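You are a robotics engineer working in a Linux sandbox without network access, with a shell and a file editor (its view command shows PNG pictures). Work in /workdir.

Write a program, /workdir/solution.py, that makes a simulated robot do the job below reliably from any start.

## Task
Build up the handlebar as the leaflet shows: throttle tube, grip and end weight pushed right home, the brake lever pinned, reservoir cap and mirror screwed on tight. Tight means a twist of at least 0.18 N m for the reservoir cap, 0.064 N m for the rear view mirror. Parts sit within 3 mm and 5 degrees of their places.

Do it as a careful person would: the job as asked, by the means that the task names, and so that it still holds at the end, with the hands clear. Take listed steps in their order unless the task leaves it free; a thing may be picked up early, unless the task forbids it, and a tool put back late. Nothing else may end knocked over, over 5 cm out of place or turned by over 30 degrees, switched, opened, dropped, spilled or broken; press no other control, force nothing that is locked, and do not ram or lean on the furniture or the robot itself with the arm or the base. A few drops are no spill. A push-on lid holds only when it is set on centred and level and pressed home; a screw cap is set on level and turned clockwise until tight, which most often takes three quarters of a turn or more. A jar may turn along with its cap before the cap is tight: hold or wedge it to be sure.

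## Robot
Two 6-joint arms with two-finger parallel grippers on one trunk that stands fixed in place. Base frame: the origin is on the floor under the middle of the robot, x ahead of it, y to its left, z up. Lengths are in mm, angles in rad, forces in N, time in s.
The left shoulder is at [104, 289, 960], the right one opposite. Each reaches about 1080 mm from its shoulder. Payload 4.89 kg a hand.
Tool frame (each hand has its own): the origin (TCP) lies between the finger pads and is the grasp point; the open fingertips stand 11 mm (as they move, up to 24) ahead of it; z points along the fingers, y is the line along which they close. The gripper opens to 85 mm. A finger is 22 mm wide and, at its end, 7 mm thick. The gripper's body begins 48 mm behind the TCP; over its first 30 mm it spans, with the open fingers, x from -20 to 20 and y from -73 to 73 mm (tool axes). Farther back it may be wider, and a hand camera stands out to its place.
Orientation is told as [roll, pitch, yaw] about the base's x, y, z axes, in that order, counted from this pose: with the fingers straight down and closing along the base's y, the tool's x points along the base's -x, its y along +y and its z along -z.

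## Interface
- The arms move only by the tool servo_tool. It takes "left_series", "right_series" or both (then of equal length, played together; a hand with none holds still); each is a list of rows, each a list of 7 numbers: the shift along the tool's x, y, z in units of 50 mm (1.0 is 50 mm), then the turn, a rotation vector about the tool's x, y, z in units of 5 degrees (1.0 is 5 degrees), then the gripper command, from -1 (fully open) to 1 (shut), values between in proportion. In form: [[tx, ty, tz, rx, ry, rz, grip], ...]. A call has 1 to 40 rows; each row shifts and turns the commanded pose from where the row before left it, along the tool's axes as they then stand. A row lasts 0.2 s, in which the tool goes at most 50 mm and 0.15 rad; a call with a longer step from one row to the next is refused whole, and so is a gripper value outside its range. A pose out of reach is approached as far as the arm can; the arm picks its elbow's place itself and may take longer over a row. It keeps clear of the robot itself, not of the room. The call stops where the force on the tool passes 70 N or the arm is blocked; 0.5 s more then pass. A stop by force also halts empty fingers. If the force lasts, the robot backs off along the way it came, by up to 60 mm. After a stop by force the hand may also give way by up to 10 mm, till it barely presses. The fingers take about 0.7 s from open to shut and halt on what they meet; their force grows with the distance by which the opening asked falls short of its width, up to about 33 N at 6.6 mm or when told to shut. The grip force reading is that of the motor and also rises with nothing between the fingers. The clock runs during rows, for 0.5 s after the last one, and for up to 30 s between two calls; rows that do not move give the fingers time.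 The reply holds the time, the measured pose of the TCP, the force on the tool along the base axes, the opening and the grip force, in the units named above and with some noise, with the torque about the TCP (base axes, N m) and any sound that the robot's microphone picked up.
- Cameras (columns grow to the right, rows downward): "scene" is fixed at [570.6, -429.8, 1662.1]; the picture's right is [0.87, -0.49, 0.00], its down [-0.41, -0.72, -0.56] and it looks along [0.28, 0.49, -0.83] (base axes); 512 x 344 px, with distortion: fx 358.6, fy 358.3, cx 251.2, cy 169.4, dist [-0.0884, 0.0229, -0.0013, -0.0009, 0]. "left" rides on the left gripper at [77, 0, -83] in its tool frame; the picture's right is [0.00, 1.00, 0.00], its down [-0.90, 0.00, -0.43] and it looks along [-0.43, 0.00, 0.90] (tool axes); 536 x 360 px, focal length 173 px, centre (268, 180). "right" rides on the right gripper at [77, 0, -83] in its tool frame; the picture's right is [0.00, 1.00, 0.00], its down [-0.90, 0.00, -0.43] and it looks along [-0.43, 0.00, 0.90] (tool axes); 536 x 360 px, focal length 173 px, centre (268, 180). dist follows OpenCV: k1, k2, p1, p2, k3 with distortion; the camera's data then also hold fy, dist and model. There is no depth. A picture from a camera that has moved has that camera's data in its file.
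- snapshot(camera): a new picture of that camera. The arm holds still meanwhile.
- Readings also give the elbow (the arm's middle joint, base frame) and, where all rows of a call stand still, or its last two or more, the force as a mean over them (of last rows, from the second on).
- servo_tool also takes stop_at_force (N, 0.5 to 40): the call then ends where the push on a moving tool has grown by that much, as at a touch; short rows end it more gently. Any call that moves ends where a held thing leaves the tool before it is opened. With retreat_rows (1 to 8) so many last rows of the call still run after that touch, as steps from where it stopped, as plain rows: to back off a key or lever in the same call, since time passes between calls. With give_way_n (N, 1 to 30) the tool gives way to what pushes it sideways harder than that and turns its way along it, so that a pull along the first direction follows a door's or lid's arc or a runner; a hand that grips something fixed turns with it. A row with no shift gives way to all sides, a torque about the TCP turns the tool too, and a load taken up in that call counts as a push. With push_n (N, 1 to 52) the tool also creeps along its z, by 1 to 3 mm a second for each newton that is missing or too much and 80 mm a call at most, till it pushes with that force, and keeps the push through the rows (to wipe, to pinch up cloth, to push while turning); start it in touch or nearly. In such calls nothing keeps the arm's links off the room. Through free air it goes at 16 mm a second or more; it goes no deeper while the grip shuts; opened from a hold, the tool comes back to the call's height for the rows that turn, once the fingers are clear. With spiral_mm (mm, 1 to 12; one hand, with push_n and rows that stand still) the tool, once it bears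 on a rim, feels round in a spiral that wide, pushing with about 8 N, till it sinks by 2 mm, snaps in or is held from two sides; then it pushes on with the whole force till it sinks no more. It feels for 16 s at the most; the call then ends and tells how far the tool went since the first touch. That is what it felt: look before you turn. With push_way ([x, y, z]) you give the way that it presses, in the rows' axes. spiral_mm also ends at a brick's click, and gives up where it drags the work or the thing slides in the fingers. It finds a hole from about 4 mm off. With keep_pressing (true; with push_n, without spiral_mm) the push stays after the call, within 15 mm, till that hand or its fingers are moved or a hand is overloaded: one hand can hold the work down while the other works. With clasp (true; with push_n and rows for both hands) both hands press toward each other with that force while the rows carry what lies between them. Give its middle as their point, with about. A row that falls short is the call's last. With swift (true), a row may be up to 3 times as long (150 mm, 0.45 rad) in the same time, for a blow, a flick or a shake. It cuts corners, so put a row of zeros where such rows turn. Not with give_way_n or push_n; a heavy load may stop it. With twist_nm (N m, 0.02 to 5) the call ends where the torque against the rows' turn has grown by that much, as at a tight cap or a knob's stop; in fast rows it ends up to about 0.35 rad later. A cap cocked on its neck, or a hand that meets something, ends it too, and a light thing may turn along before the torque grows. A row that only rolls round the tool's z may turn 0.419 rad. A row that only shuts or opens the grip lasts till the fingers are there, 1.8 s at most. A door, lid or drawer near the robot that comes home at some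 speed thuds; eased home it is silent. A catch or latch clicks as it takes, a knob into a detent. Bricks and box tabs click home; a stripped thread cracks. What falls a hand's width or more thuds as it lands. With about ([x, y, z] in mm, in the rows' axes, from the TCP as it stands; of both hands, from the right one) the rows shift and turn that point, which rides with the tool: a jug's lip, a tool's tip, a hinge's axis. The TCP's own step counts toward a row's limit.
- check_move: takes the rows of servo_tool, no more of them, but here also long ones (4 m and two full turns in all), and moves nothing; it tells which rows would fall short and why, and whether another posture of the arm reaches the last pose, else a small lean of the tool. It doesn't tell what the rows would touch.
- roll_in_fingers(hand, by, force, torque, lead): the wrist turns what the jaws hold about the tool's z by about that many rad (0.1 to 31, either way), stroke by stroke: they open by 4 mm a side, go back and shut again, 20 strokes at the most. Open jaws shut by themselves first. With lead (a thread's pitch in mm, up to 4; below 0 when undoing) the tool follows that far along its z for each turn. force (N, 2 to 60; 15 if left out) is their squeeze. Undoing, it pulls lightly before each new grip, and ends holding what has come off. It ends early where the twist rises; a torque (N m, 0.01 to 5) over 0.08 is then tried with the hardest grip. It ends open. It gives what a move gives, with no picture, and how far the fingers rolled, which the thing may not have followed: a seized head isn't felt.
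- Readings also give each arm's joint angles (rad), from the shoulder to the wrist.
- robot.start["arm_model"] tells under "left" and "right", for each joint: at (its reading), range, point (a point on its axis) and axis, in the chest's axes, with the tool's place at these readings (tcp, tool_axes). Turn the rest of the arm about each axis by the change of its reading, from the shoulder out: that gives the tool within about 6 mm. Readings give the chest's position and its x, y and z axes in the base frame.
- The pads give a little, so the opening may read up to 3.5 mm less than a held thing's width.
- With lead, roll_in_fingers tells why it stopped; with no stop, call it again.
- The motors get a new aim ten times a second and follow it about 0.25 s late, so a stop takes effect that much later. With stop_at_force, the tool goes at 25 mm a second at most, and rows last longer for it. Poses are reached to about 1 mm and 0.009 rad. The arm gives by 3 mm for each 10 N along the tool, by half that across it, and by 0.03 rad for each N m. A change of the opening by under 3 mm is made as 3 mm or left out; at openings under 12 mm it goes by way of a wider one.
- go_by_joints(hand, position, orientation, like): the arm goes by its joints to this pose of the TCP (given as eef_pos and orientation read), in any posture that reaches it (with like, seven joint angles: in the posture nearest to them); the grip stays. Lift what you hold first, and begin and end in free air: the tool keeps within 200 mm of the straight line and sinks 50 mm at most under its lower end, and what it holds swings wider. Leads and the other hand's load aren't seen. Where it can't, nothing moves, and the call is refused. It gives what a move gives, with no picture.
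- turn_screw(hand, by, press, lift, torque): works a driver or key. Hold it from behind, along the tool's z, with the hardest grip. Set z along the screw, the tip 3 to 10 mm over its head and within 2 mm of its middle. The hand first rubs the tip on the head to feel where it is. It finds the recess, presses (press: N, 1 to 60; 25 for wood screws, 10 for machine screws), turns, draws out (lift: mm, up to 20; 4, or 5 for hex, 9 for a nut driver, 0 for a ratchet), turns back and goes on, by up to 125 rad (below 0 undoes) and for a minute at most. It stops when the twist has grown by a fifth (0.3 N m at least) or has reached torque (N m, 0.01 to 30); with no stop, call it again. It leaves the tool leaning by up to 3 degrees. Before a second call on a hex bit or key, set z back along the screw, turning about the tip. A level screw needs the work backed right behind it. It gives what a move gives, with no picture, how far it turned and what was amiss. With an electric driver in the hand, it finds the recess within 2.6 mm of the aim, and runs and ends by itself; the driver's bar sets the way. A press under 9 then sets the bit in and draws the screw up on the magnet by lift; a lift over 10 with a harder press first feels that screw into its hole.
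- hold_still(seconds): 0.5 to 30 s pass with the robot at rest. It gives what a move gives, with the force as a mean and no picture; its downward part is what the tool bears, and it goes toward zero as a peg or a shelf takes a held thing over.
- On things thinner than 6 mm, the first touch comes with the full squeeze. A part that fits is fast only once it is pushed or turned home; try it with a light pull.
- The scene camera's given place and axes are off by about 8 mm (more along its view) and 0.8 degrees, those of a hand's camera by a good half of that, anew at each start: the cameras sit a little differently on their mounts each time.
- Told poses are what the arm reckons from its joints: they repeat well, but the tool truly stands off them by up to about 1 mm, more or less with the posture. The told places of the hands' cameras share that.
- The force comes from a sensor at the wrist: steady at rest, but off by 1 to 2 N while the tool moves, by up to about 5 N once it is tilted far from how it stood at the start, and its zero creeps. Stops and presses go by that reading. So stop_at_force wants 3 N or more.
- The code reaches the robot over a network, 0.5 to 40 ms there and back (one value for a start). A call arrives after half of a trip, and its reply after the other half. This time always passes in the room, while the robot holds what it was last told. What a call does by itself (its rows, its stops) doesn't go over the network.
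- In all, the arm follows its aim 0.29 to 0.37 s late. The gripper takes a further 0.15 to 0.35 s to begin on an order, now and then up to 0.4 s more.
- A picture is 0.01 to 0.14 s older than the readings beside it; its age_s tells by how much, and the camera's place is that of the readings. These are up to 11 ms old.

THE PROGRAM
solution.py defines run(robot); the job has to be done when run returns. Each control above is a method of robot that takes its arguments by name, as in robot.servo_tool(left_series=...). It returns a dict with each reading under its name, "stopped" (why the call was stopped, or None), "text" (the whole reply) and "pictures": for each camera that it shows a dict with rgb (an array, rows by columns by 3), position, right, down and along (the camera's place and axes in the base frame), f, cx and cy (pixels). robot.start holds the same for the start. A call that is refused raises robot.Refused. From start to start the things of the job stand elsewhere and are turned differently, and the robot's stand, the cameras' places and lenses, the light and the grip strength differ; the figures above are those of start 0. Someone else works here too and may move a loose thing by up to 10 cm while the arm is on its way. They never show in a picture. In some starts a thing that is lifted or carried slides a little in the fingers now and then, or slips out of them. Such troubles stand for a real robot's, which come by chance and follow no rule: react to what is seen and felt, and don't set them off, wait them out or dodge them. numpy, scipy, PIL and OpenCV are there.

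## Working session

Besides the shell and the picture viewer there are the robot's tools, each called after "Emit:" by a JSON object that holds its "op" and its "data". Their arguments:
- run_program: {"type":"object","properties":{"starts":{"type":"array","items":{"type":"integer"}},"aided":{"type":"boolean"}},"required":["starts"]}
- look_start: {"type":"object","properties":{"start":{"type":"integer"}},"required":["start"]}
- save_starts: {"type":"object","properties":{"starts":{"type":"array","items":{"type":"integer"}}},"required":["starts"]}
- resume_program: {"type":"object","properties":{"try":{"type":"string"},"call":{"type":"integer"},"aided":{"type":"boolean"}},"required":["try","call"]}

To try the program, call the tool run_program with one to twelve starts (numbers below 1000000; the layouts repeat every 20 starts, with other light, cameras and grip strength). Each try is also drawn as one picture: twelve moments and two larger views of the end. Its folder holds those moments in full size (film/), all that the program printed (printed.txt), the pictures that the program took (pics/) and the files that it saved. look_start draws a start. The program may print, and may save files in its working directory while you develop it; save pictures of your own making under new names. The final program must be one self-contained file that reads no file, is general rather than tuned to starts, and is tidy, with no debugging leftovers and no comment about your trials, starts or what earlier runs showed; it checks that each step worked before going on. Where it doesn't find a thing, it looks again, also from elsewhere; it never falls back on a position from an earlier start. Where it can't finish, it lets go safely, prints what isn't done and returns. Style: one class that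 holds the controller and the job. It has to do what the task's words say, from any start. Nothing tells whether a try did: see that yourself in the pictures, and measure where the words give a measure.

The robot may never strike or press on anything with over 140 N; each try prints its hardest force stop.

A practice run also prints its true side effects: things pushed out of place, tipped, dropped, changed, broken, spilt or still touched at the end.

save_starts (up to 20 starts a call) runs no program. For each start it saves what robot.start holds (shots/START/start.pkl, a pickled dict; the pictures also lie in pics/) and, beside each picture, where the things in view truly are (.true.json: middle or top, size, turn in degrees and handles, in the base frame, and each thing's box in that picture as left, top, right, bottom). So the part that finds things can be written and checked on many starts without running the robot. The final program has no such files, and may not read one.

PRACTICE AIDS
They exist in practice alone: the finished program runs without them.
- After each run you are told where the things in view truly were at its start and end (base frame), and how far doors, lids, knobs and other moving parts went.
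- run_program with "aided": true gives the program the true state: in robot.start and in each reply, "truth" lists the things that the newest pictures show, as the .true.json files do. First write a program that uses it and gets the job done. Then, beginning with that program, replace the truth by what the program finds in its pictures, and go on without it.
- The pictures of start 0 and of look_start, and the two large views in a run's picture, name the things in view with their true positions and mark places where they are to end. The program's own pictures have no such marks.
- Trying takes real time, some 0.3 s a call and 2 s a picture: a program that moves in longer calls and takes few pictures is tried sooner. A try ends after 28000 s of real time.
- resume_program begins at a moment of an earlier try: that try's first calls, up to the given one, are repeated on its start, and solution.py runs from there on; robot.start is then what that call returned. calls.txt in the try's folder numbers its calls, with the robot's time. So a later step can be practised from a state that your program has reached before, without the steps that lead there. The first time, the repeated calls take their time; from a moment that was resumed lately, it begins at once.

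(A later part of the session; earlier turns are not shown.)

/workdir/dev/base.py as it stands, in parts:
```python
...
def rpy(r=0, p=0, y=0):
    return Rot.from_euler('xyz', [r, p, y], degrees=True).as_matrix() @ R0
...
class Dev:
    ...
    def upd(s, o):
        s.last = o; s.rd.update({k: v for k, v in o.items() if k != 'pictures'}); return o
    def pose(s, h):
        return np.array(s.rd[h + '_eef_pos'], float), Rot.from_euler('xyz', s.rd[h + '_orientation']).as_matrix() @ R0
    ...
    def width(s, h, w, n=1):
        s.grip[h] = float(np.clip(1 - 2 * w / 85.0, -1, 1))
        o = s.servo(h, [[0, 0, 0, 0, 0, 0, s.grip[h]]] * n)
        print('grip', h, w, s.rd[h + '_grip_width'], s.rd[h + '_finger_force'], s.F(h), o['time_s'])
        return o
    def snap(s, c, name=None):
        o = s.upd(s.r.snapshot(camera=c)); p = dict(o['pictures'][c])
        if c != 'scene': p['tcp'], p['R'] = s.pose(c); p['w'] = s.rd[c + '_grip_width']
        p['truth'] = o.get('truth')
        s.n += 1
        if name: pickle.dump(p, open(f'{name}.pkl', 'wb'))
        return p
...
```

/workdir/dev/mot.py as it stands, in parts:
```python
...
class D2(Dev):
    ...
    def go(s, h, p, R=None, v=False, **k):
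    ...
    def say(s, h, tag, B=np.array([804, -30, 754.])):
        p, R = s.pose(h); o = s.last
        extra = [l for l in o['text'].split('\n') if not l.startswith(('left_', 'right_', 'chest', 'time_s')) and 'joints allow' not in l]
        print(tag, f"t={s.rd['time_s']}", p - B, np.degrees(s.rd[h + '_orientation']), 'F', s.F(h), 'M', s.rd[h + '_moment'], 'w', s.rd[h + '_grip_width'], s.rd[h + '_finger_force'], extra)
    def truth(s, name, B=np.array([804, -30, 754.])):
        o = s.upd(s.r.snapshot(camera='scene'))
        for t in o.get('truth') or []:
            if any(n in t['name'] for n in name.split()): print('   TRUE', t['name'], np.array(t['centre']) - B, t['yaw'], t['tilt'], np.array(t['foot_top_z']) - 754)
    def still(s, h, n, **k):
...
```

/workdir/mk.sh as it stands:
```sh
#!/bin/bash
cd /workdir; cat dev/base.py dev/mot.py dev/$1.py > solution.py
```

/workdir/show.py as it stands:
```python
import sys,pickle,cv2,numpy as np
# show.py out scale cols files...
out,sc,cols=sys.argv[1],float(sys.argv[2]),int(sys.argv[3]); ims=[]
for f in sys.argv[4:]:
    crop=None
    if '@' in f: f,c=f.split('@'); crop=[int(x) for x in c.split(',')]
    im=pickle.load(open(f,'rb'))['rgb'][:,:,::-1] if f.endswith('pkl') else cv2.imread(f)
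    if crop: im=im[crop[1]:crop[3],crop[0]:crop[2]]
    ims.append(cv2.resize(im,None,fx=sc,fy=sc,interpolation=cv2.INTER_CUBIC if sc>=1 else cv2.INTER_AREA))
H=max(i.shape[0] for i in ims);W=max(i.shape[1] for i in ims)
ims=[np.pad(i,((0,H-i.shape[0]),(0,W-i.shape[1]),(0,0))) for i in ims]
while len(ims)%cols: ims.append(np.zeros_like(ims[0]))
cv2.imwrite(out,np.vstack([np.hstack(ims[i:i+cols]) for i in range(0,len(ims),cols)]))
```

View /workdir/v/a.png

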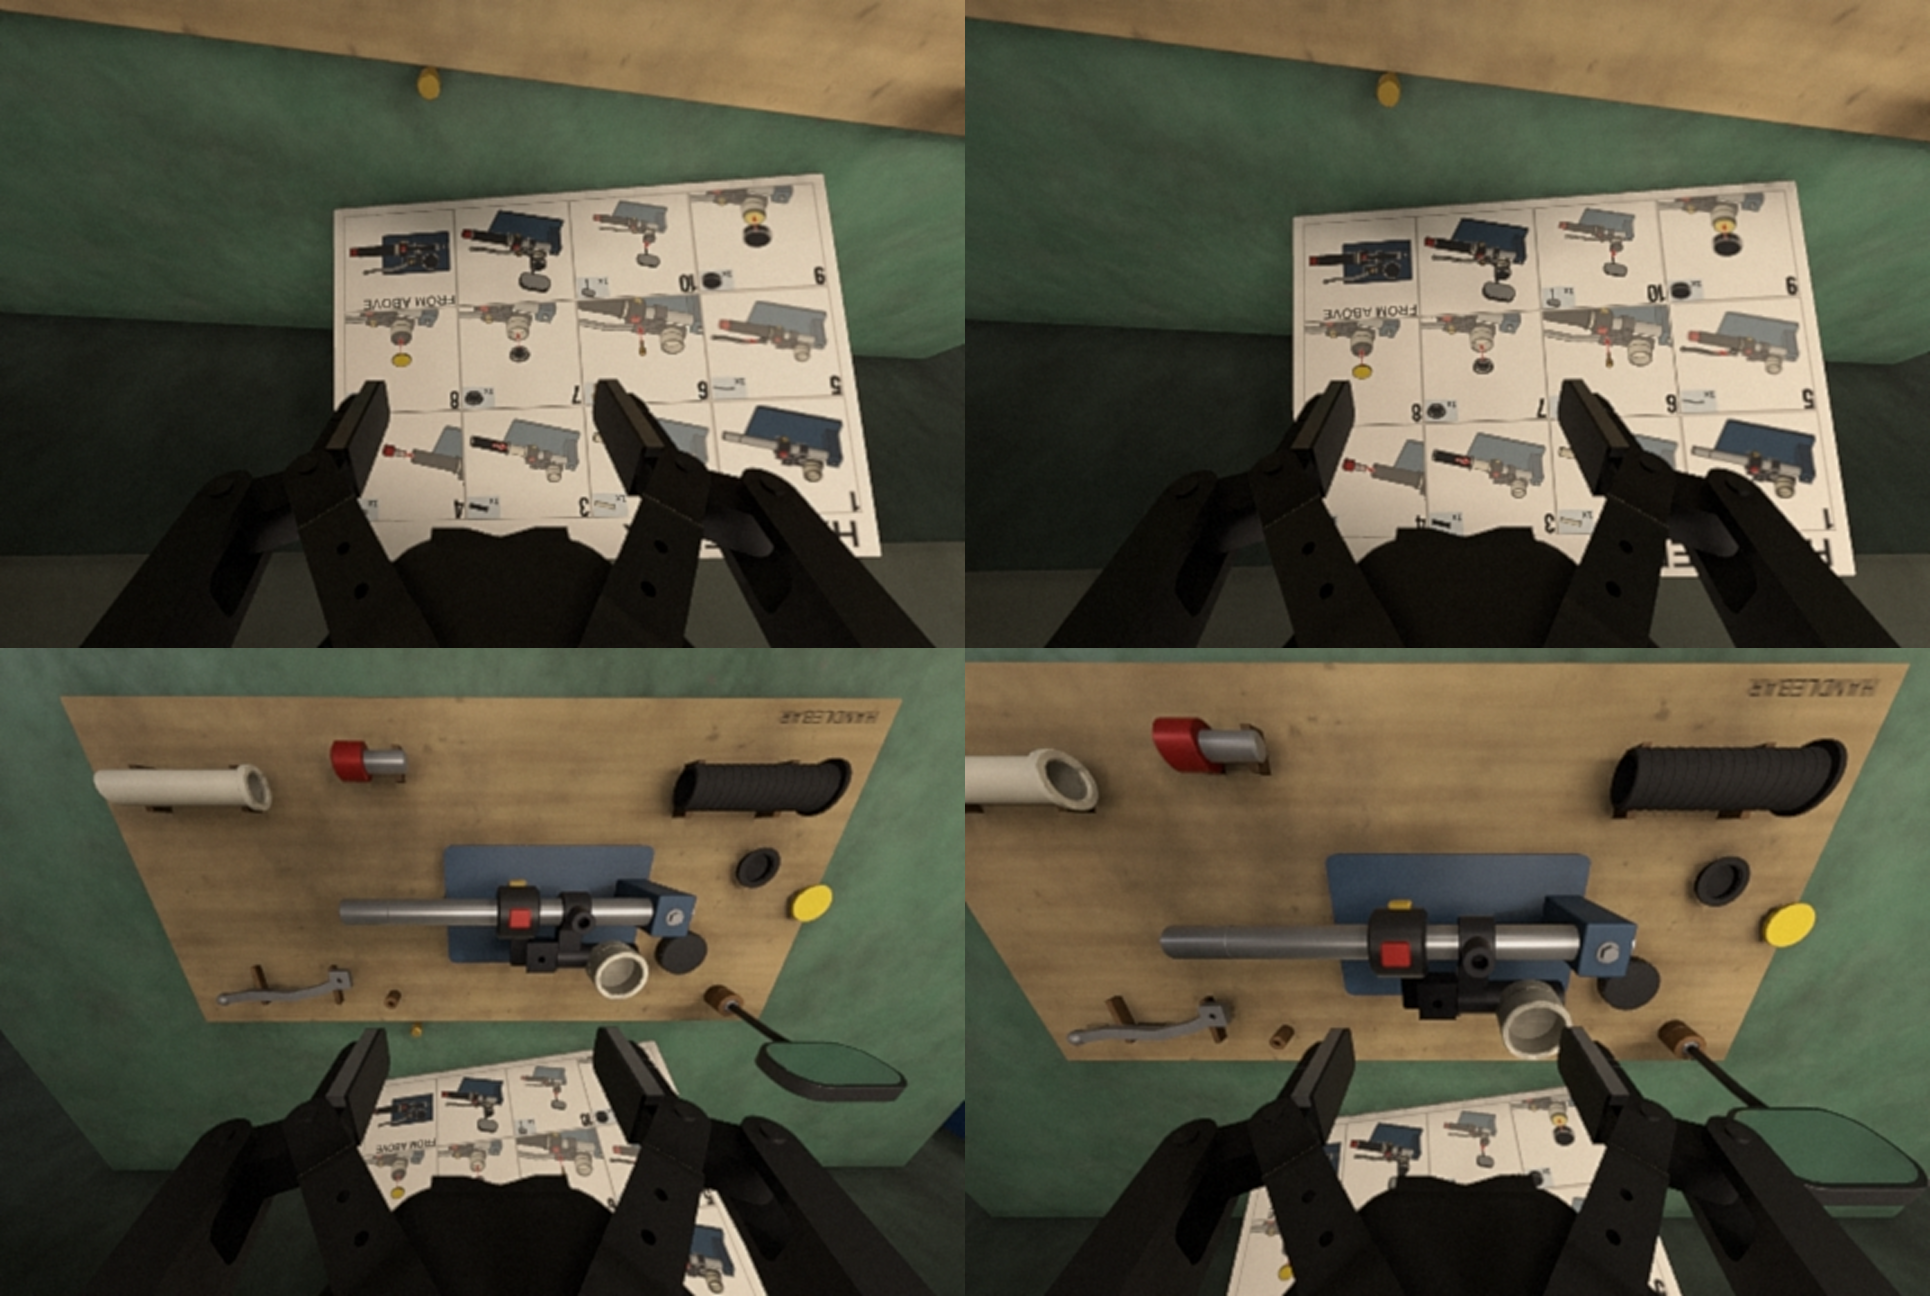

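View /workdir/v/b.png

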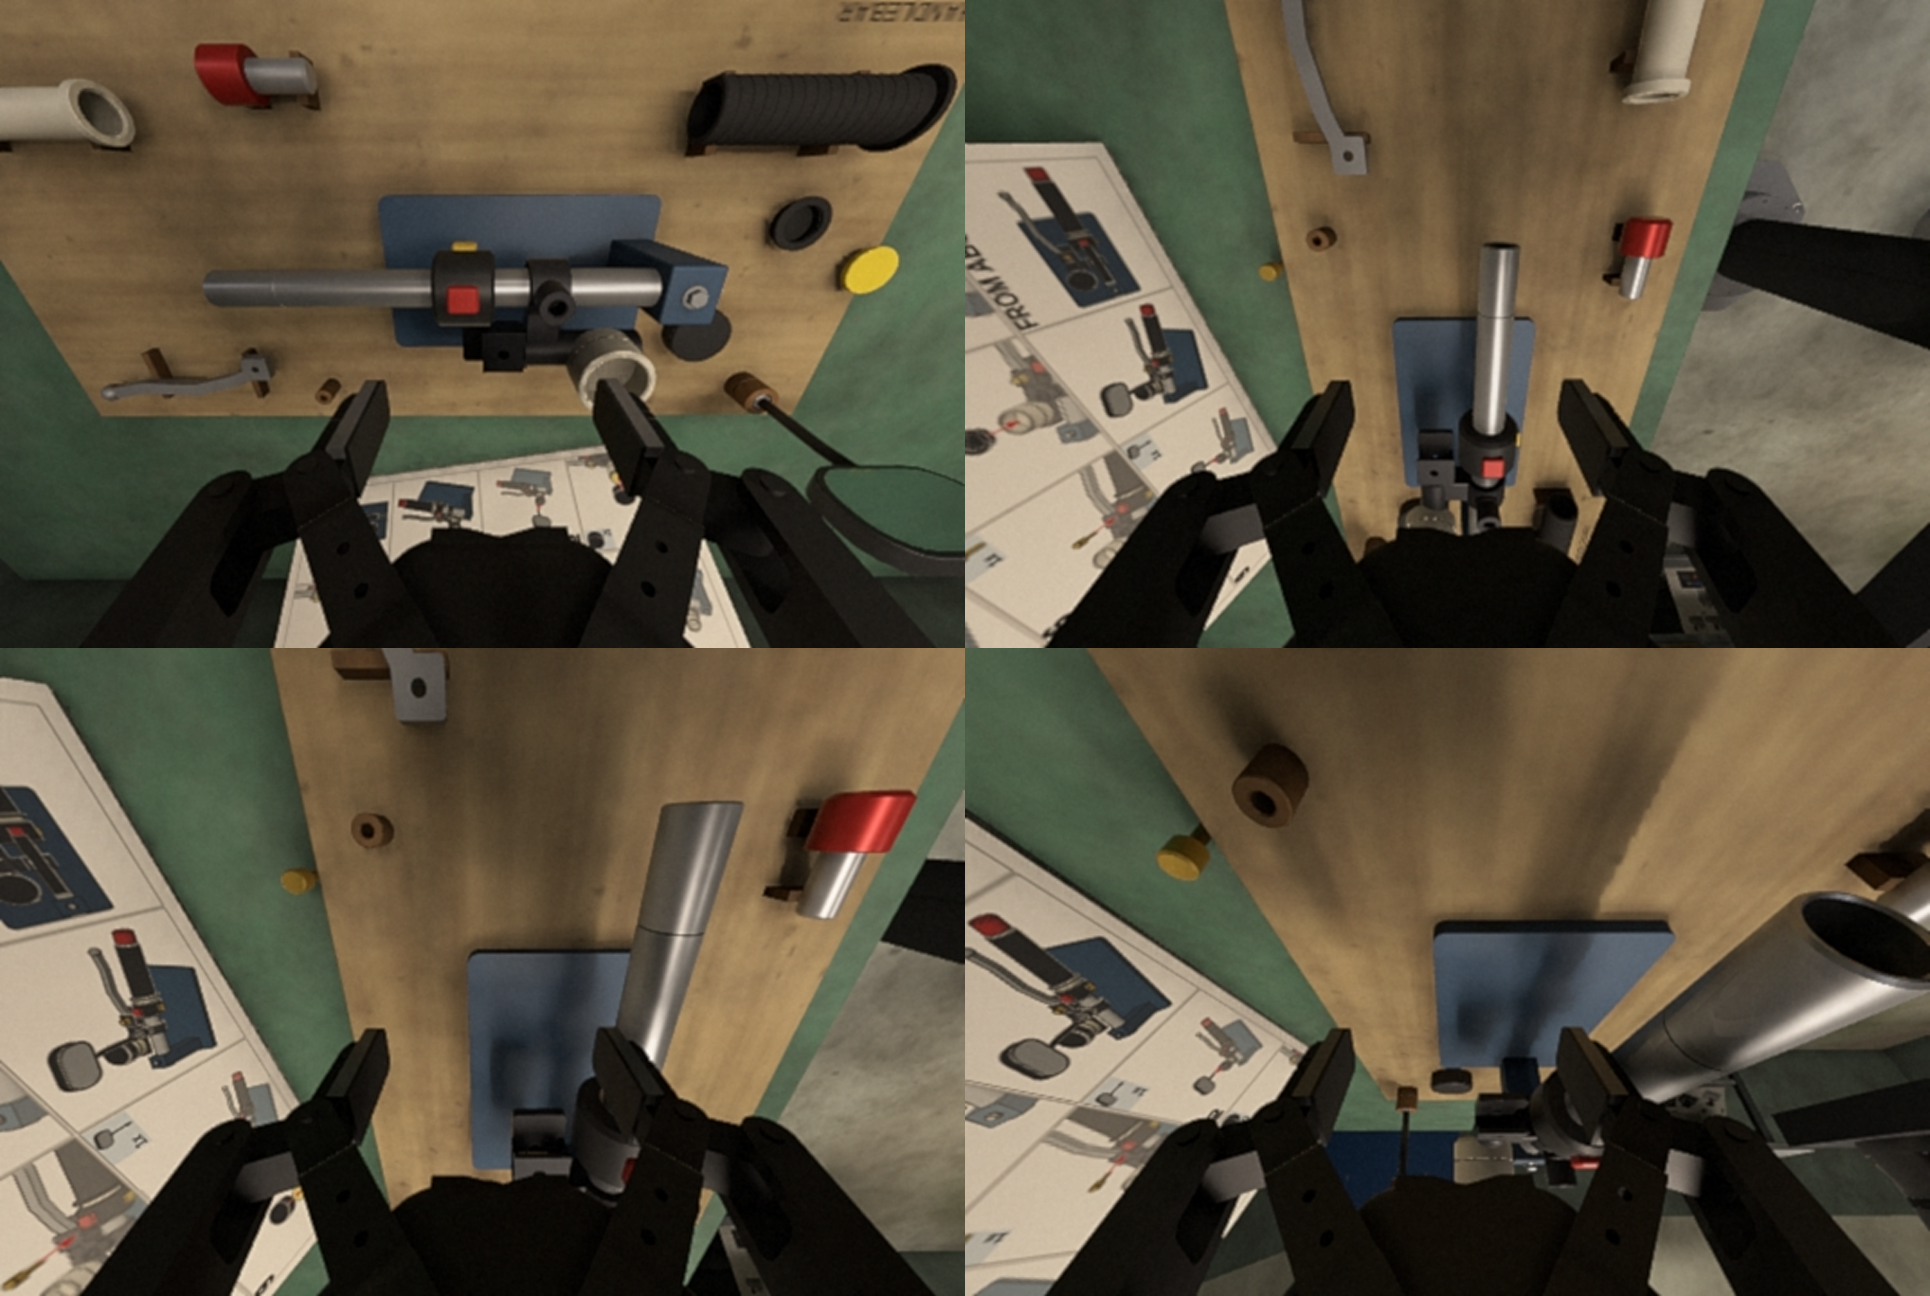

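View /workdir/v/c.png

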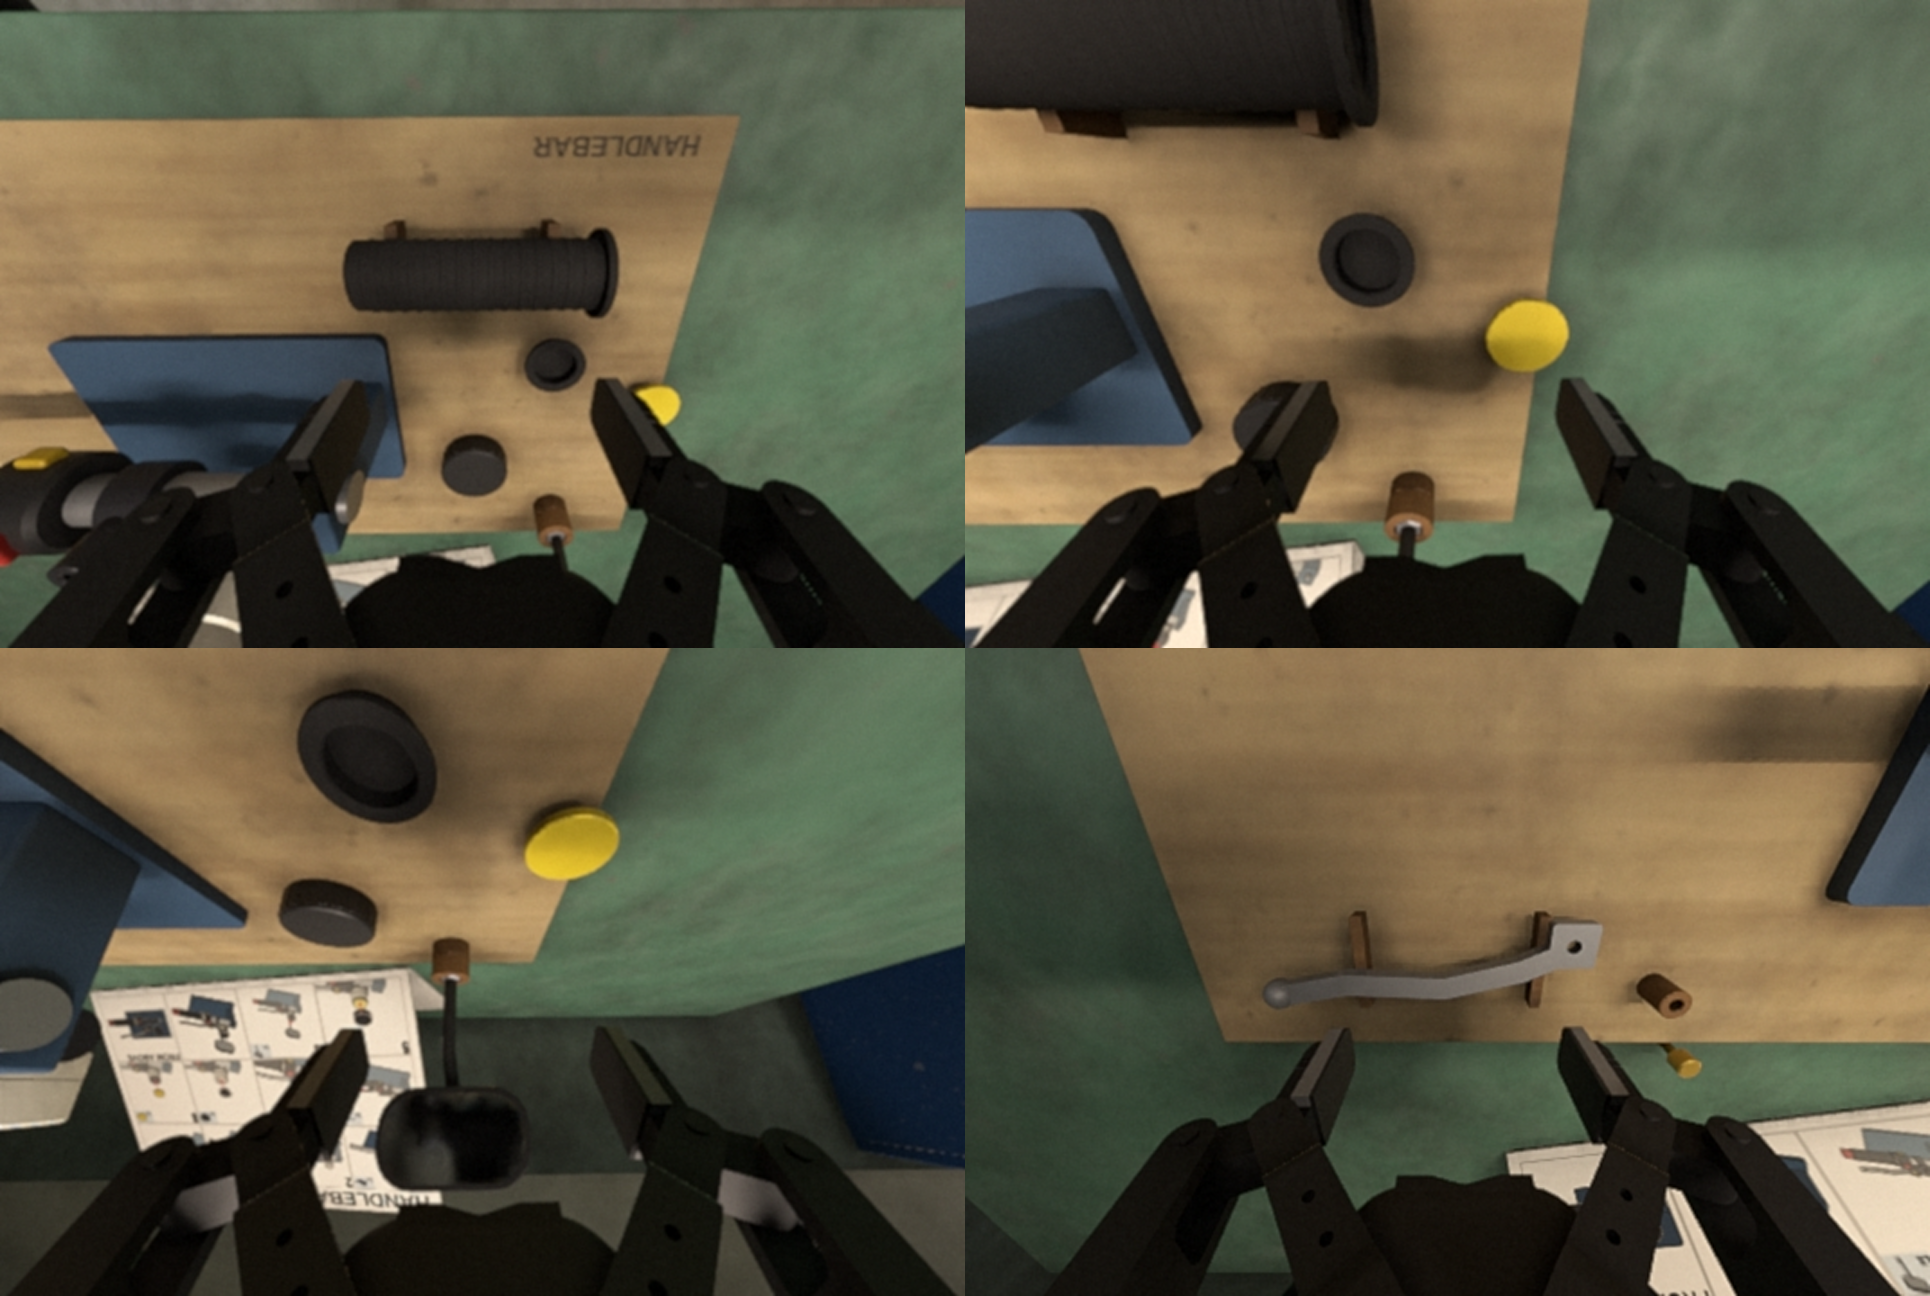

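```bash
cd /workdir; cat > dev/e8.py <<'EOF'
def run(robot):
    d = D2(robot); B = np.array([804, -30, 754.]); h = 'right'; R = rpy(0, 0, -90); L = 'left'
    pick = np.array([-95, 233, 32]); zoff = 6
    d.go(h, B + pick + [0, 0, 150], R); d.width(h, 55)
    d.go(h, B + pick + [0, 0, zoff + 20], R); d.go(h, B + pick + [0, 0, zoff], R); d.width(h, 24)
    d.go(h, B + pick + [0, 0, 120], R, step=15); d.say(h, 'lifted'); d.truth('grip'); d.go(h, B + [-95, -200, 150], R, step=25); d.say(h, 'carried');  d.truth('grip')
    d.go(L, B + [0, 156, 220], R); d.width(L, 50); d.go(L, B + [0, 156, 120], R); d.go(L, B + [0, 156, 97], R, stop_at_force=5); d.width(L, 0); d.say(L, 'hold')
    Rr = Rot.from_euler('y', -70, degrees=True).as_matrix() @ R; off = -zoff * Rr[:, 2]
    d.go(h, B + [0, -200, 110] + off, Rr, step=15); d.go(h, B + [0, -190, 80] + off, Rr, step=8); d.say(h, 'pre'); d.truth('grip'); d.snap(h, 'g1')
    for w in [30, 34]:
        d.width(h, w, 3); d.truth('grip'); d.snap(h, f'gw{w}')
    for y in [-180, -176, -173, -170, -167, -164, -160]:
        d.go(h, B + [0, y, 80] + off, Rr, step=2); d.say(h, 'slide'); d.truth('grip')
    d.snap(h, 'g2')
    d.width(h, 0); d.truth('grip')
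    for y in [-150, -130, -110, -90, -70, -60, -55, -50, -47]:
        d.go(h, B + [0, y, 80] + off, Rr, step=5, stop_at_force=35); d.say(h, 'push'); d.truth('grip')
        if d.last['stopped']: break
    d.snap(h, 'g3'); d.say(L, 'hold')
EOF
./mk.sh e8
```

```text
(no output)
```

Emit:
{"op": "resume_program", "data": {"try": "007_start9", "call": 24, "aided": true}}

```text
start 9: the program ran to its end; ended at 89 s after 60 calls; force stops 0; side effects: bar stub is still touched; picture: runs/011_start9/film.png
truly, at the start (base frame, mm): throttle tube middle [709.0, -288.0, 782.0], turned -39.0 degrees; rubber grip middle [709.0, 200.0, 786.0], turned -119.0 degrees; bar end weight middle [689.0, -126.0, 776.0], turned -93.0 degrees; brake lever middle [911.0, -265.0, 770.0], turned -90.0 degrees; pivot pin middle [974.0, -115.0, 756.0], turned -118.0 degrees; rubber diaphragm middle [777.0, 249.0, 760.0], turned -164.0 degrees; diaphragm plate middle [813.0, 320.0, 759.0], turned 178.0 degrees; reservoir cap middle [869.0, 195.0, 763.0], turned -90.0 degrees; rear view mirror middle [929.0, 265.0, 835.0], turned -90.0 degrees
truly, at the end (base frame, mm): throttle tube middle [808.0, -56.0, 833.0], turned 92.0 degrees; rubber grip middle [837.0, -224.0, 773.0], turned -178.0 degrees; bar end weight middle [689.0, -126.0, 776.0], turned -96.0 degrees; brake lever middle [911.0, -265.0, 770.0], turned -91.0 degrees; pivot pin middle [974.0, -115.0, 756.0], turned -118.0 degrees; rubber diaphragm middle [777.0, 249.0, 760.0], turned -164.0 degrees; diaphragm plate middle [813.0, 320.0, 759.0], turned 178.0 degrees; rear view mirror middle [929.0, 265.0, 835.0], turned -90.0 degrees; handlebar middle [822.0, 23.0, 812.0], turned -90.0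 degrees; handlebar board middle [804.0, -30.0, 761.0], turned -90.0 degrees; handlebar leaflet middle [1142.0, 18.0, 873.0], turned -79.0 degrees
8.]
push t=78.6 [  -4.8 -124.8   82.1] [ 70.3   -0.11 -90.53] F [-0.9 -0.2  0. ] M [-0.08, -0.14, -0.21] w 0.0 28.9 ["stopped in row 5 (right hand): the force on the tool changed by as much as was asked; the commanded pose now lies on the row's line, as far along as the tool got"]
   TRUE rubber grip [  33. -194.   19.] -178.0 92 [-10.  48.]
push t=80.3 [  -5.7 -118.7   82. ] [ 69.73  -0.17 -90.13] F [-1.   0.7 -0.1] M [-0.06, -0.07, -0.18] w 0.0 32.1 ["stopped in row 6 (right hand): the force on the tool changed by as much as was asked; the commanded pose now lies on the row's line, as far along as the tool got"]
   TRUE rubber grip [  33. -194.   19.] -178.0 92 [-10.  48.]
push t=82.0 [  -6.4 -116.8   82.3] [ 69.79   0.17 -89.9 ] F [-1.4  1.3 -0.2] M [-0.09, -0.08, -0.25] w 0.0 31.2 ["stopped in row 5 (right hand): the force on the tool changed by as much as was asked; the commanded pose now lies on the row's line, as far along as the tool got"]
   TRUE rubber grip [  33. -194.   19.] -178.0 92 [-10.  48.]
push t=83.7 [  -6.2 -113.    81.4] [ 69.79   0.   -89.78] F [-1.2  1.5 -0.2] M [-0.09, -0.07, -0.28] w 0.0 31.4 ["stopped in row 6 (right hand): the force on the tool changed by as much as was asked; the commanded pose now lies on the row's line, as far along as the tool got"]
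   TRUE rubber grip [  33. -194.   19.] -178.0 92 [-10.  48.]
push t=85.3 [  -6.  -110.1   81.5] [ 70.3   -0.17 -89.9 ] F [-1.3  1.  -0.4] M [-0.07, -0.11, -0.21] w 0.0 31.5 ["stopped in row 5 (right hand): the force on the tool changed by as much as was asked; the commanded pose now lies on the row's line, as far along as the tool got"]
   TRUE rubber grip [  33. -194.   19.] -178.0 92 [-10.  48.]
push t=87.1 [  -5.8 -106.3   82.1] [ 70.02   0.   -90.01] F [-1.5  1.  -0.2] M [-0.09, -0.09, -0.2] w 0.0 31.0 ["stopped in row 6 (right hand): the force on the tool changed by as much as was asked; the commanded pose now lies on the row's line, as far along as the tool got"]
   TRUE rubber grip [  33. -194.   19.] -178.0 92 [-10.  48.]
push t=88.7 [  -5.6 -104.3   82.2] [ 70.02  -0.29 -90.07] F [-1.2  1.1  0.1] M [-0.08, -0.04, -0.25] w 0.0 31.3 ["stopped in row 5 (right hand): the force on the tool changed by as much as was asked; the commanded pose now lies on the row's line, as far along as the tool got"]
   TRUE rubber grip [  33. -194.   19.] -178.0 92 [-10.  48.]
hold t=88.7 [  3.4 182.2  97.4] [ -0.4    2.58 -90.01] F [-0.7  4.8  0.9] M [0.1, 0.12, -0.09] w 34.0 39.4 ['taken']
```

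```bash
cd /workdir; cut -c1-170 runs/011_start9/printed.txt | head -50; python3 show.py v/a.png 1.8 2 runs/011_start9/{g1,gw30,gw34,g2}.pkl
```

```text
grip right 55 54.7 0.1 [ 0.1  0.  -0.1] 34.2
grip right 24 24.8 1.9 [0.1 0.4 2. ] 38.0
lifted t=40.3 [-94.6 233.6 151.2] [ -0.11  -0.23 -90.18] F [ 0.   0.2 -0.7] M [-0.03, 0.0, -0.01] w 24.8 3.0 []
   TRUE rubber grip [-95. 231. 143.] -158.0 90 [120. 166.]
carried t=44.7 [ -94.1 -201.4  149.1] [  0.     0.   -89.67] F [ 0.3  0.7 -0.4] M [-0.1, 0.06, 0.0] w 24.8 1.8 []
   TRUE rubber grip [ -94. -204.  141.] -175.0 90 [118. 163.]
grip left 50 50.4 0.1 [-0.2  0.5  0.4] 49.5
grip left 0 34.0 38.7 [-1.9  0.   0.6] 54.4
hold t=54.4 [ -0.2 156.2  97.8] [ -0.23  -0.11 -89.9 ] F [-1.9  0.   0.6] M [0.07, -0.49, -0.04] w 34.0 38.7 []
pre t=58.7 [  -5.9 -189.9   81.3] [ 70.3   0.  -89.9] F [-0.9  0.9 -0.6] M [-0.08, -0.06, -0.2] w 24.8 2.7 []
   TRUE rubber grip [   3. -192.   78.] 0.0 90 [ 49. 107.]
grip right 30 29.9 0.0 [-1.   1.  -0.3] 61.4
   TRUE rubber grip [  50. -194.   19.] -175.0 92 [-12.  50.]
grip right 34 34.0 0.1 [-1.2  1.2  0.1] 63.0
   TRUE rubber grip [  33. -194.   19.] -178.0 92 [-10.  48.]
slide t=65.0 [  -5.6 -180.3   81.7] [ 69.79   0.   -89.9 ] F [-1.1  0.5 -0.1] M [-0.07, -0.08, -0.17] w 34.0 0.1 []
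   TRUE rubber grip [  33. -194.   19.] -178.0 92 [-10.  48.]
slide t=66.3 [  -5.4 -175.3   81.9] [ 70.3   0.  -89.9] F [-0.9  1.1  0. ] M [-0.09, -0.05, -0.23] w 34.0 0.0 []
   TRUE rubber grip [  33. -194.   19.] -178.0 92 [-10.  48.]
slide t=67.5 [  -5.6 -173.4   82.4] [ 69.79   0.   -89.9 ] F [-1.   0.8 -0.3] M [-0.08, -0.09, -0.2] w 34.0 0.1 []
   TRUE rubber grip [  33. -194.   19.] -178.0 92 [-10.  48.]
slide t=68.7 [  -5.6 -170.1   82.5] [ 69.79   0.   -89.9 ] F [-1.   0.4 -0.2] M [-0.05, -0.08, -0.16] w 34.0 0.0 []
   TRUE rubber grip [  33. -194.   19.] -178.0 92 [-10.  48.]
slide t=69.8 [  -5.5 -166.9   81.6] [ 70.3    0.   -90.41] F [-1.2  0.7 -0.5] M [-0.07, -0.12, -0.18] w 34.0 0.1 []
   TRUE rubber grip [  33. -194.   19.] -178.0 92 [-10.  48.]
slide t=71.0 [  -5.5 -163.6   81.8] [ 69.79   0.   -89.78] F [-1.2  0.9 -0.8] M [-0.08, -0.17, -0.21] w 34.0 0.2 []
   TRUE rubber grip [  33. -194.   19.] -178.0 92 [-10.  48.]
slide t=72.1 [  -6.4 -159.8   82.1] [ 70.19   0.   -90.13] F [-0.7  0.6 -0.4] M [-0.06, -0.09, -0.14] w 34.0 0.1 []
   TRUE rubber grip [  33. -194.   19.] -178.0 92 [-10.  48.]
grip right 0 0.0 31.7 [-1.2  0.4 -0.3] 73.7
   TRUE rubber grip [  33. -194.   19.] -178.0 92 [-10.  48.]
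push t=75.0 [  -4.9 -150.2   82. ] [ 70.07   0.   -90.07] F [-0.9  0.9 -0.3] M [-0.09, -0.09, -0.21] w 0.0 31.6 []
   TRUE rubber grip [  33. -194.   19.] -178.0 92 [-10.  48.]
push t=76.8 [  -5.8 -130.9   82.6] [ 70.07   0.   -90.18] F [-0.9  0.8 -0.1] M [-0.07, -0.07, -0.19] w 0.0 31.4 []
   TRUE rubber grip [  33. -194.   19.] -178.0 92 [-10.  48.]
push t=78.6 [  -4.8 -124.8   82.1] [ 70.3   -0.11 -90.53] F [-0.9 -0.2  0. ] M [-0.08, -0.14, -0.21] w 0.0 28.9 ["stopped in row 5 (right hand): the force on the tool cha
   TRUE rubber grip [  33. -194.   19.] -178.0 92 [-10.  48.]
push t=80.3 [  -5.7 -118.7   82. ] [ 69.73  -0.17 -90.13] F [-1.   0.7 -0.1] M [-0.06, -0.07, -0.18] w 0.0 32.1 ["stopped in row 6 (right hand): the force on the tool cha
   TRUE rubber grip [  33. -194.   19.] -178.0 92 [-10.  48.]
push t=82.0 [  -6.4 -116.8   82.3] [ 69.79   0.17 -89.9 ] F [-1.4  1.3 -0.2] M [-0.09, -0.08, -0.25] w 0.0 31.2 ["stopped in row 5 (right hand): the force on the tool cha
   TRUE rubber grip [  33. -194.   19.] -178.0 92 [-10.  48.]
push t=83.7 [  -6.2 -113.    81.4] [ 69.79   0.   -89.78] F [-1.2  1.5 -0.2] M [-0.09, -0.07, -0.28] w 0.0 31.4 ["stopped in row 6 (right hand): the force on the tool cha
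   TRUE rubber grip [  33. -194.   19.] -178.0 92 [-10.  48.]
push t=85.3 [  -6.  -110.1   81.5] [ 70.3   -0.17 -89.9 ] F [-1.3  1.  -0.4] M [-0.07, -0.11, -0.21] w 0.0 31.5 ["stopped in row 5 (right hand): the force on the tool cha
   TRUE rubber grip [  33. -194.   19.] -178.0 92 [-10.  48.]
push t=87.1 [  -5.8 -106.3   82.1] [ 70.02   0.   -90.01] F [-1.5  1.  -0.2] M [-0.09, -0.09, -0.2] w 0.0 31.0 ["stopped in row 6 (right hand): the force on the tool chan
   TRUE rubber grip [  33. -194.   19.] -178.0 92 [-10.  48.]
push t=88.7 [  -5.6 -104.3   82.2] [ 70.02  -0.29 -90.07] F [-1.2  1.1  0.1] M [-0.08, -0.04, -0.25] w 0.0 31.3 ["stopped in row 5 (right hand): the force on the tool cha
   TRUE rubber grip [  33. -194.   19.] -178.0 92 [-10.  48.]
hold t=88.7 [  3.4 182.2  97.4] [ -0.4    2.58 -90.01] F [-0.7  4.8  0.9] M [0.1, 0.12, -0.09] w 34.0 39.4 ['taken']
```

View /workdir/v/a.png

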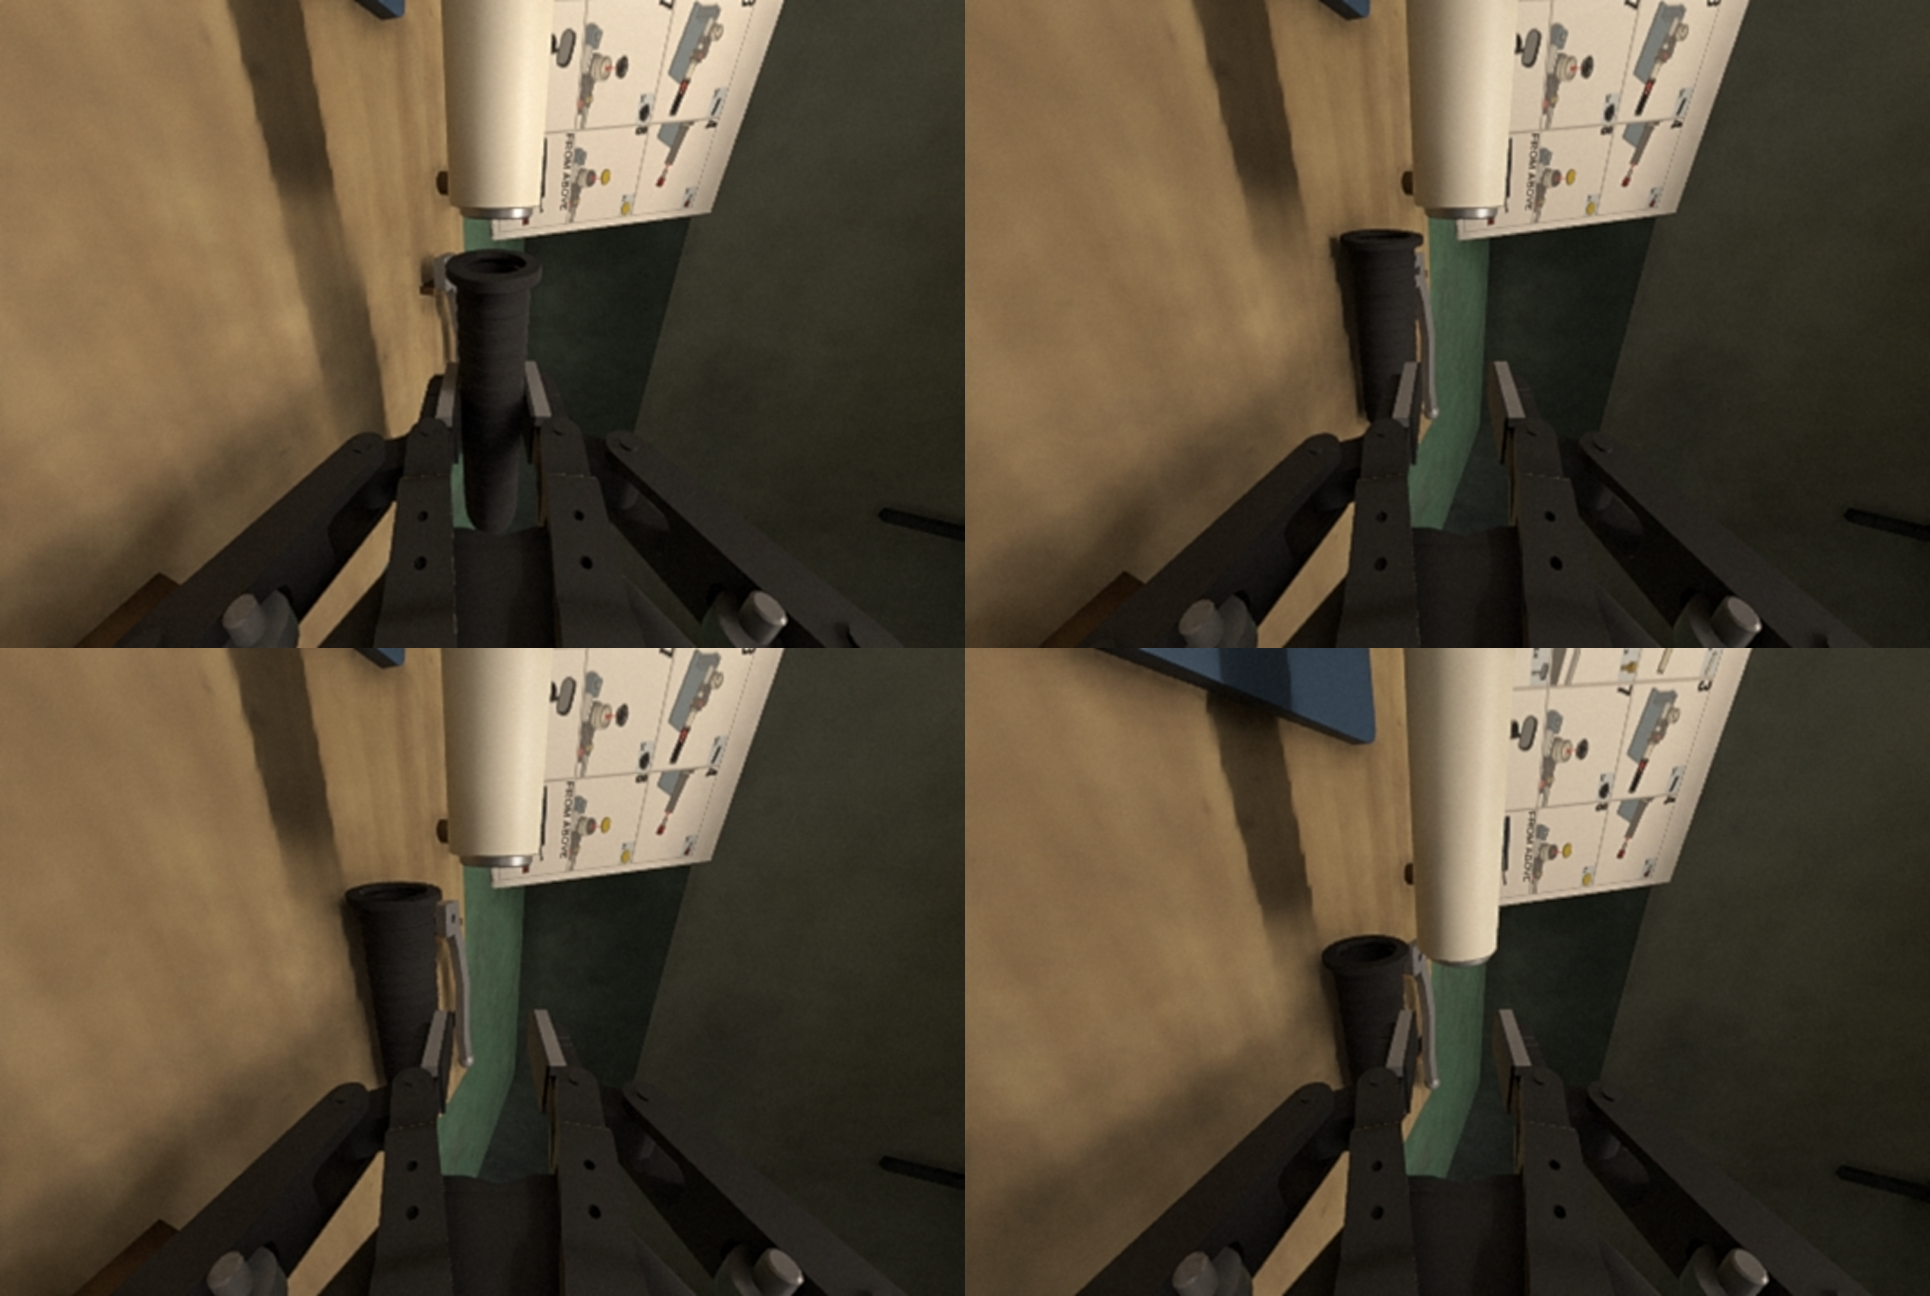

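```bash
cd /workdir; python3 - <<'EOF'
s=open('dev/mot.py').read()
s=s.replace("""        o = s.upd(s.r.snapshot(camera='scene'))
        for t in o.get('truth') or []:
            if any(n in t['name'] for n in name.split()): print('   TRUE', t['name'], np.array(t['centre']) - B, t['yaw'], t['tilt'], np.array(t['foot_top_z']) - 754)""",
"""        out = None
        for c in (cam, 'left', 'right'):
            o = s.r.snapshot(camera=c)
            for t in o.get('truth') or []:
                if any(n in t['name'] for n in name.split()):
                    out = np.array(t['centre']) - B; print('   TRUE', t['name'], out, t['yaw'], t['tilt'], np.array(t['foot_top_z']) - 754)
            if out is not None: break
        return out""").replace("def truth(s, name, B=np.array([804, -30, 754.])):","def truth(s, name, B=np.array([804, -30, 754.]), cam='scene'):")
s=s.replace("extra = [l for l","extra = [l[:90] for l")
open('dev/mot.py','w').write(s)
EOF
cat > dev/e9.py <<'EOF'
def run(robot):
    d = D2(robot); B = np.array([804, -30, 754.]); h = 'right'; R = rpy(0, 0, -90); L = 'left'
    roll = lambda a: Rot.from_euler('y', -a, degrees=True).as_matrix() @ R
    pick = np.array([-95, 233, 32]); zoff = 2; R1 = roll(55); R2 = roll(72)
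    d.go(h, B + [-95, 0, 180], R); d.go(h, B + pick + [-50, 0, 100], R1); d.width(h, 45)
    d.go(h, B + pick - 30 * R1[:, 2], R1); d.go(h, B + pick - zoff * R1[:, 2], R1, stop_at_force=8); d.say(h, 'at'); d.width(h, 32.5, 3); d.truth('grip'); d.snap(h, 'g0')
    d.go(h, B + pick + [0, 0, 30], R1, step=5); d.say(h, 'lifted'); d.truth('grip')
    d.go(h, B + pick + [0, 0, 60], R2, step=5, ang=.05); d.say(h, 'rolled'); d.truth('grip')
    d.go(h, B + [-95, -200, 92], R2, step=15); d.say(h, 'carried');  d.truth('grip')
    off = -zoff * R2[:, 2]
    d.go(h, B + [0, -190, 80] + off, R2, step=8); d.say(h, 'pre'); c = d.truth('grip'); d.snap(h, 'g1')
    off = d.pose(h)[0] - B - c; off[1] = 0
    if np.linalg.norm(off) > 25: return
    for y in [-180, -176, -173, -170, -167, -164, -160]:
        d.go(h, B + [0, y, 80.3] + off, R2, step=2); d.say(h, 'slide'); c = d.truth('grip')
        if c[2] < 60: return
    d.snap(h, 'g2')
    d.go(L, B + [0, 156, 220], R); d.width(L, 50); d.go(L, B + [0, 156, 120], R); d.go(L, B + [0, 156, 97], R, stop_at_force=5); d.width(L, 0); d.say(L, 'hold')
    d.width(h, 0); d.truth('grip')
    for y in [-150, -130, -110, -90, -70, -60, -55, -50, -47]:
        d.go(h, B + [0, y, 80.3] + off, R2, step=5, stop_at_force=35); d.say(h, 'push'); d.truth('grip')
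        if d.last['stopped']: break
    d.snap(h, 'g3'); d.say(L, 'hold')
EOF
./mk.sh e9
```

```text
(no output)
```

Emit:
{"op": "resume_program", "data": {"try": "007_start9", "call": 24, "aided": true}}

```text
start 9: the program ran to its end; ended at 88 s after 58 calls; force stops 0; side effects: bar stub is still touched; bar grip is still touched; picture: runs/012_start9/film.png
truly, at the start (base frame, mm): throttle tube middle [709.0, -288.0, 782.0], turned -39.0 degrees; rubber grip middle [709.0, 200.0, 786.0], turned -119.0 degrees; bar end weight middle [689.0, -126.0, 776.0], turned -93.0 degrees; brake lever middle [911.0, -265.0, 770.0], turned -90.0 degrees; pivot pin middle [974.0, -115.0, 756.0], turned -118.0 degrees; rubber diaphragm middle [777.0, 249.0, 760.0], turned -164.0 degrees; diaphragm plate middle [813.0, 320.0, 759.0], turned 178.0 degrees; reservoir cap middle [869.0, 195.0, 763.0], turned -90.0 degrees; rear view mirror middle [929.0, 265.0, 835.0], turned -90.0 degrees
truly, at the end (base frame, mm): throttle tube middle [806.0, -83.0, 834.0], turned 178.0 degrees; rubber grip middle [806.0, -85.0, 834.0], turned 0.0 degrees; bar end weight middle [689.0, -126.0, 776.0], turned -95.0 degrees; brake lever middle [911.0, -265.0, 770.0], turned -90.0 degrees; pivot pin middle [974.0, -115.0, 756.0], turned -118.0 degrees; rubber diaphragm middle [777.0, 249.0, 760.0], turned -164.0 degrees; diaphragm plate middle [813.0, 320.0, 759.0], turned 178.0 degrees; reservoir cap middle [869.0, 195.0, 763.0], turned -90.0 degrees; rear view mirror middle [929.0, 265.0, 835.0], turned -90.0 degrees; handlebar middle [820.0, -4.0, 812.0], turned -90.0 degrees; handlebar board middle [804.0, -30.0, 761.0], turned -90.0 degrees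; handlebar leaflet middle [1142.0, 18.0, 873.0], turned -79.0 degrees
.]
slide t=60.8 [  -7.5 -167.7   81.9] [ 72.19  -0.11 -90.3 ] F [-1.1  0.7 -0.6] M [-0.07, -0.05, -0.17] w 32.9 0.6 []
   TRUE rubber grip [   0. -171.   80.] -2.0 90 [ 53. 106.]
slide t=62.0 [  -8.4 -163.3   82.6] [ 72.19   0.4  -90.3 ] F [-0.8  0.8 -1. ] M [-0.08, -0.07, -0.22] w 33.1 1.1 []
   TRUE rubber grip [   0. -168.   80.] 4.0 91 [ 53. 107.]
slide t=63.1 [  -7.  -159.8   82.9] [ 71.79  -0.17 -89.78] F [-1.4  0.8 -0.8] M [-0.06, -0.07, -0.2] w 33.1 1.2 []
   TRUE rubber grip [   2. -164.   80.] 4.0 90 [ 54. 106.]
grip left 50 50.4 0.0 [0.1 0.1 0.2] 69.5
grip left 0 34.0 39.0 [-2.   0.2  0.2] 74.5
hold t=74.5 [  0.  156.4  96.9] [ -0.34   0.11 -90.07] F [-2.   0.2  0.2] M [-0.01, -0.49, 0.01] w 34.0 39.0 []
grip right 0 34.0 38.1 [-1.   0.9 -0.5] 76.0
   TRUE rubber grip [   4. -164.   79.] 12.0 91 [ 54. 104.]
push t=77.1 [  -7.8 -150.5   82. ] [ 71.68  -0.17 -89.9 ] F [-0.8  0.7 -0.5] M [-0.11, -0.12, -0.26] w 34.5 39.1 []
   TRUE rubber grip [   3. -155.   79.] 12.0 91 [ 54. 104.]
push t=78.8 [  -8.4 -130.3   82.6] [ 72.19   0.11 -90.07] F [-1.7 -1.  -0.1] M [-0.21, -0.01, -0.32] w 34.5 38.8 []
   TRUE rubber grip [   2. -135.   79.] 10.0 91 [ 54. 105.]
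push t=80.6 [  -9.  -110.8   82.8] [ 72.19  -0.11 -90.3 ] F [-9.2 -4.7 -0.6] M [-0.2, -0.1, -0.35] w 34.5 39.0 []
   TRUE rubber grip [   2. -115.   80.] 7.0 91 [ 55. 105.]
push t=82.3 [ -9.1 -88.7  83. ] [ 71.62  -0.11 -90.18] F [-12.2  -3.1   0.9] M [-0.13, -0.04, -0.52] w 34.5 38.8 []
   TRUE rubber grip [  1. -93.  80.] 5.0 90 [ 56. 104.]
push t=83.9 [ -8.  -71.8  82.8] [ 72.14   0.11 -90.13] F [-12.9  -6.4   0.3] M [-0.23, -0.09, -0.32] w 34.5 38.7 []
   TRUE rubber grip [  2. -76.  80.] 2.0 90 [ 56. 104.]
push t=85.2 [ -8.1 -59.2  82.8] [ 72.08   0.   -89.9 ] F [-10.7  -6.4   1.3] M [-0.08, -0.04, -0.01] w 34.5 38.6 []
   TRUE rubber grip [  2. -64.  80.] 0.0 90 [ 56. 104.]
push t=86.2 [ -7.8 -54.3  82.7] [ 72.19   0.11 -89.73] F [-15.2  -6.    3.4] M [-0.11, -0.01, -0.19] w 34.5 39.2 []
   TRUE rubber grip [  2. -59.  80.] 0.0 90 [ 56. 104.]
push t=87.1 [ -7.7 -51.2  82.7] [ 71.91   0.   -89.9 ] F [-13.   -6.7   2.6] M [-0.1, -0.15, -0.41] w 34.5 38.2 []
   TRUE rubber grip [  2. -56.  80.] 0.0 90 [ 56. 104.]
push t=88.1 [ -7.6 -51.1  82.7] [ 71.91   0.   -90.01] F [-14.1 -17.5   5.4] M [-0.13, -0.11, -0.12] w 34.5 38.6 []
   TRUE rubber grip [  2. -55.  80.] 0.0 90 [ 56. 104.]
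hold t=88.1 [  0.2 156.5  96.9] [ -0.23   0.17 -89.9 ] F [0.9 2.3 0.6] M [0.04, 0.56, 0.03] w 34.0 38.4 ['taken']
```

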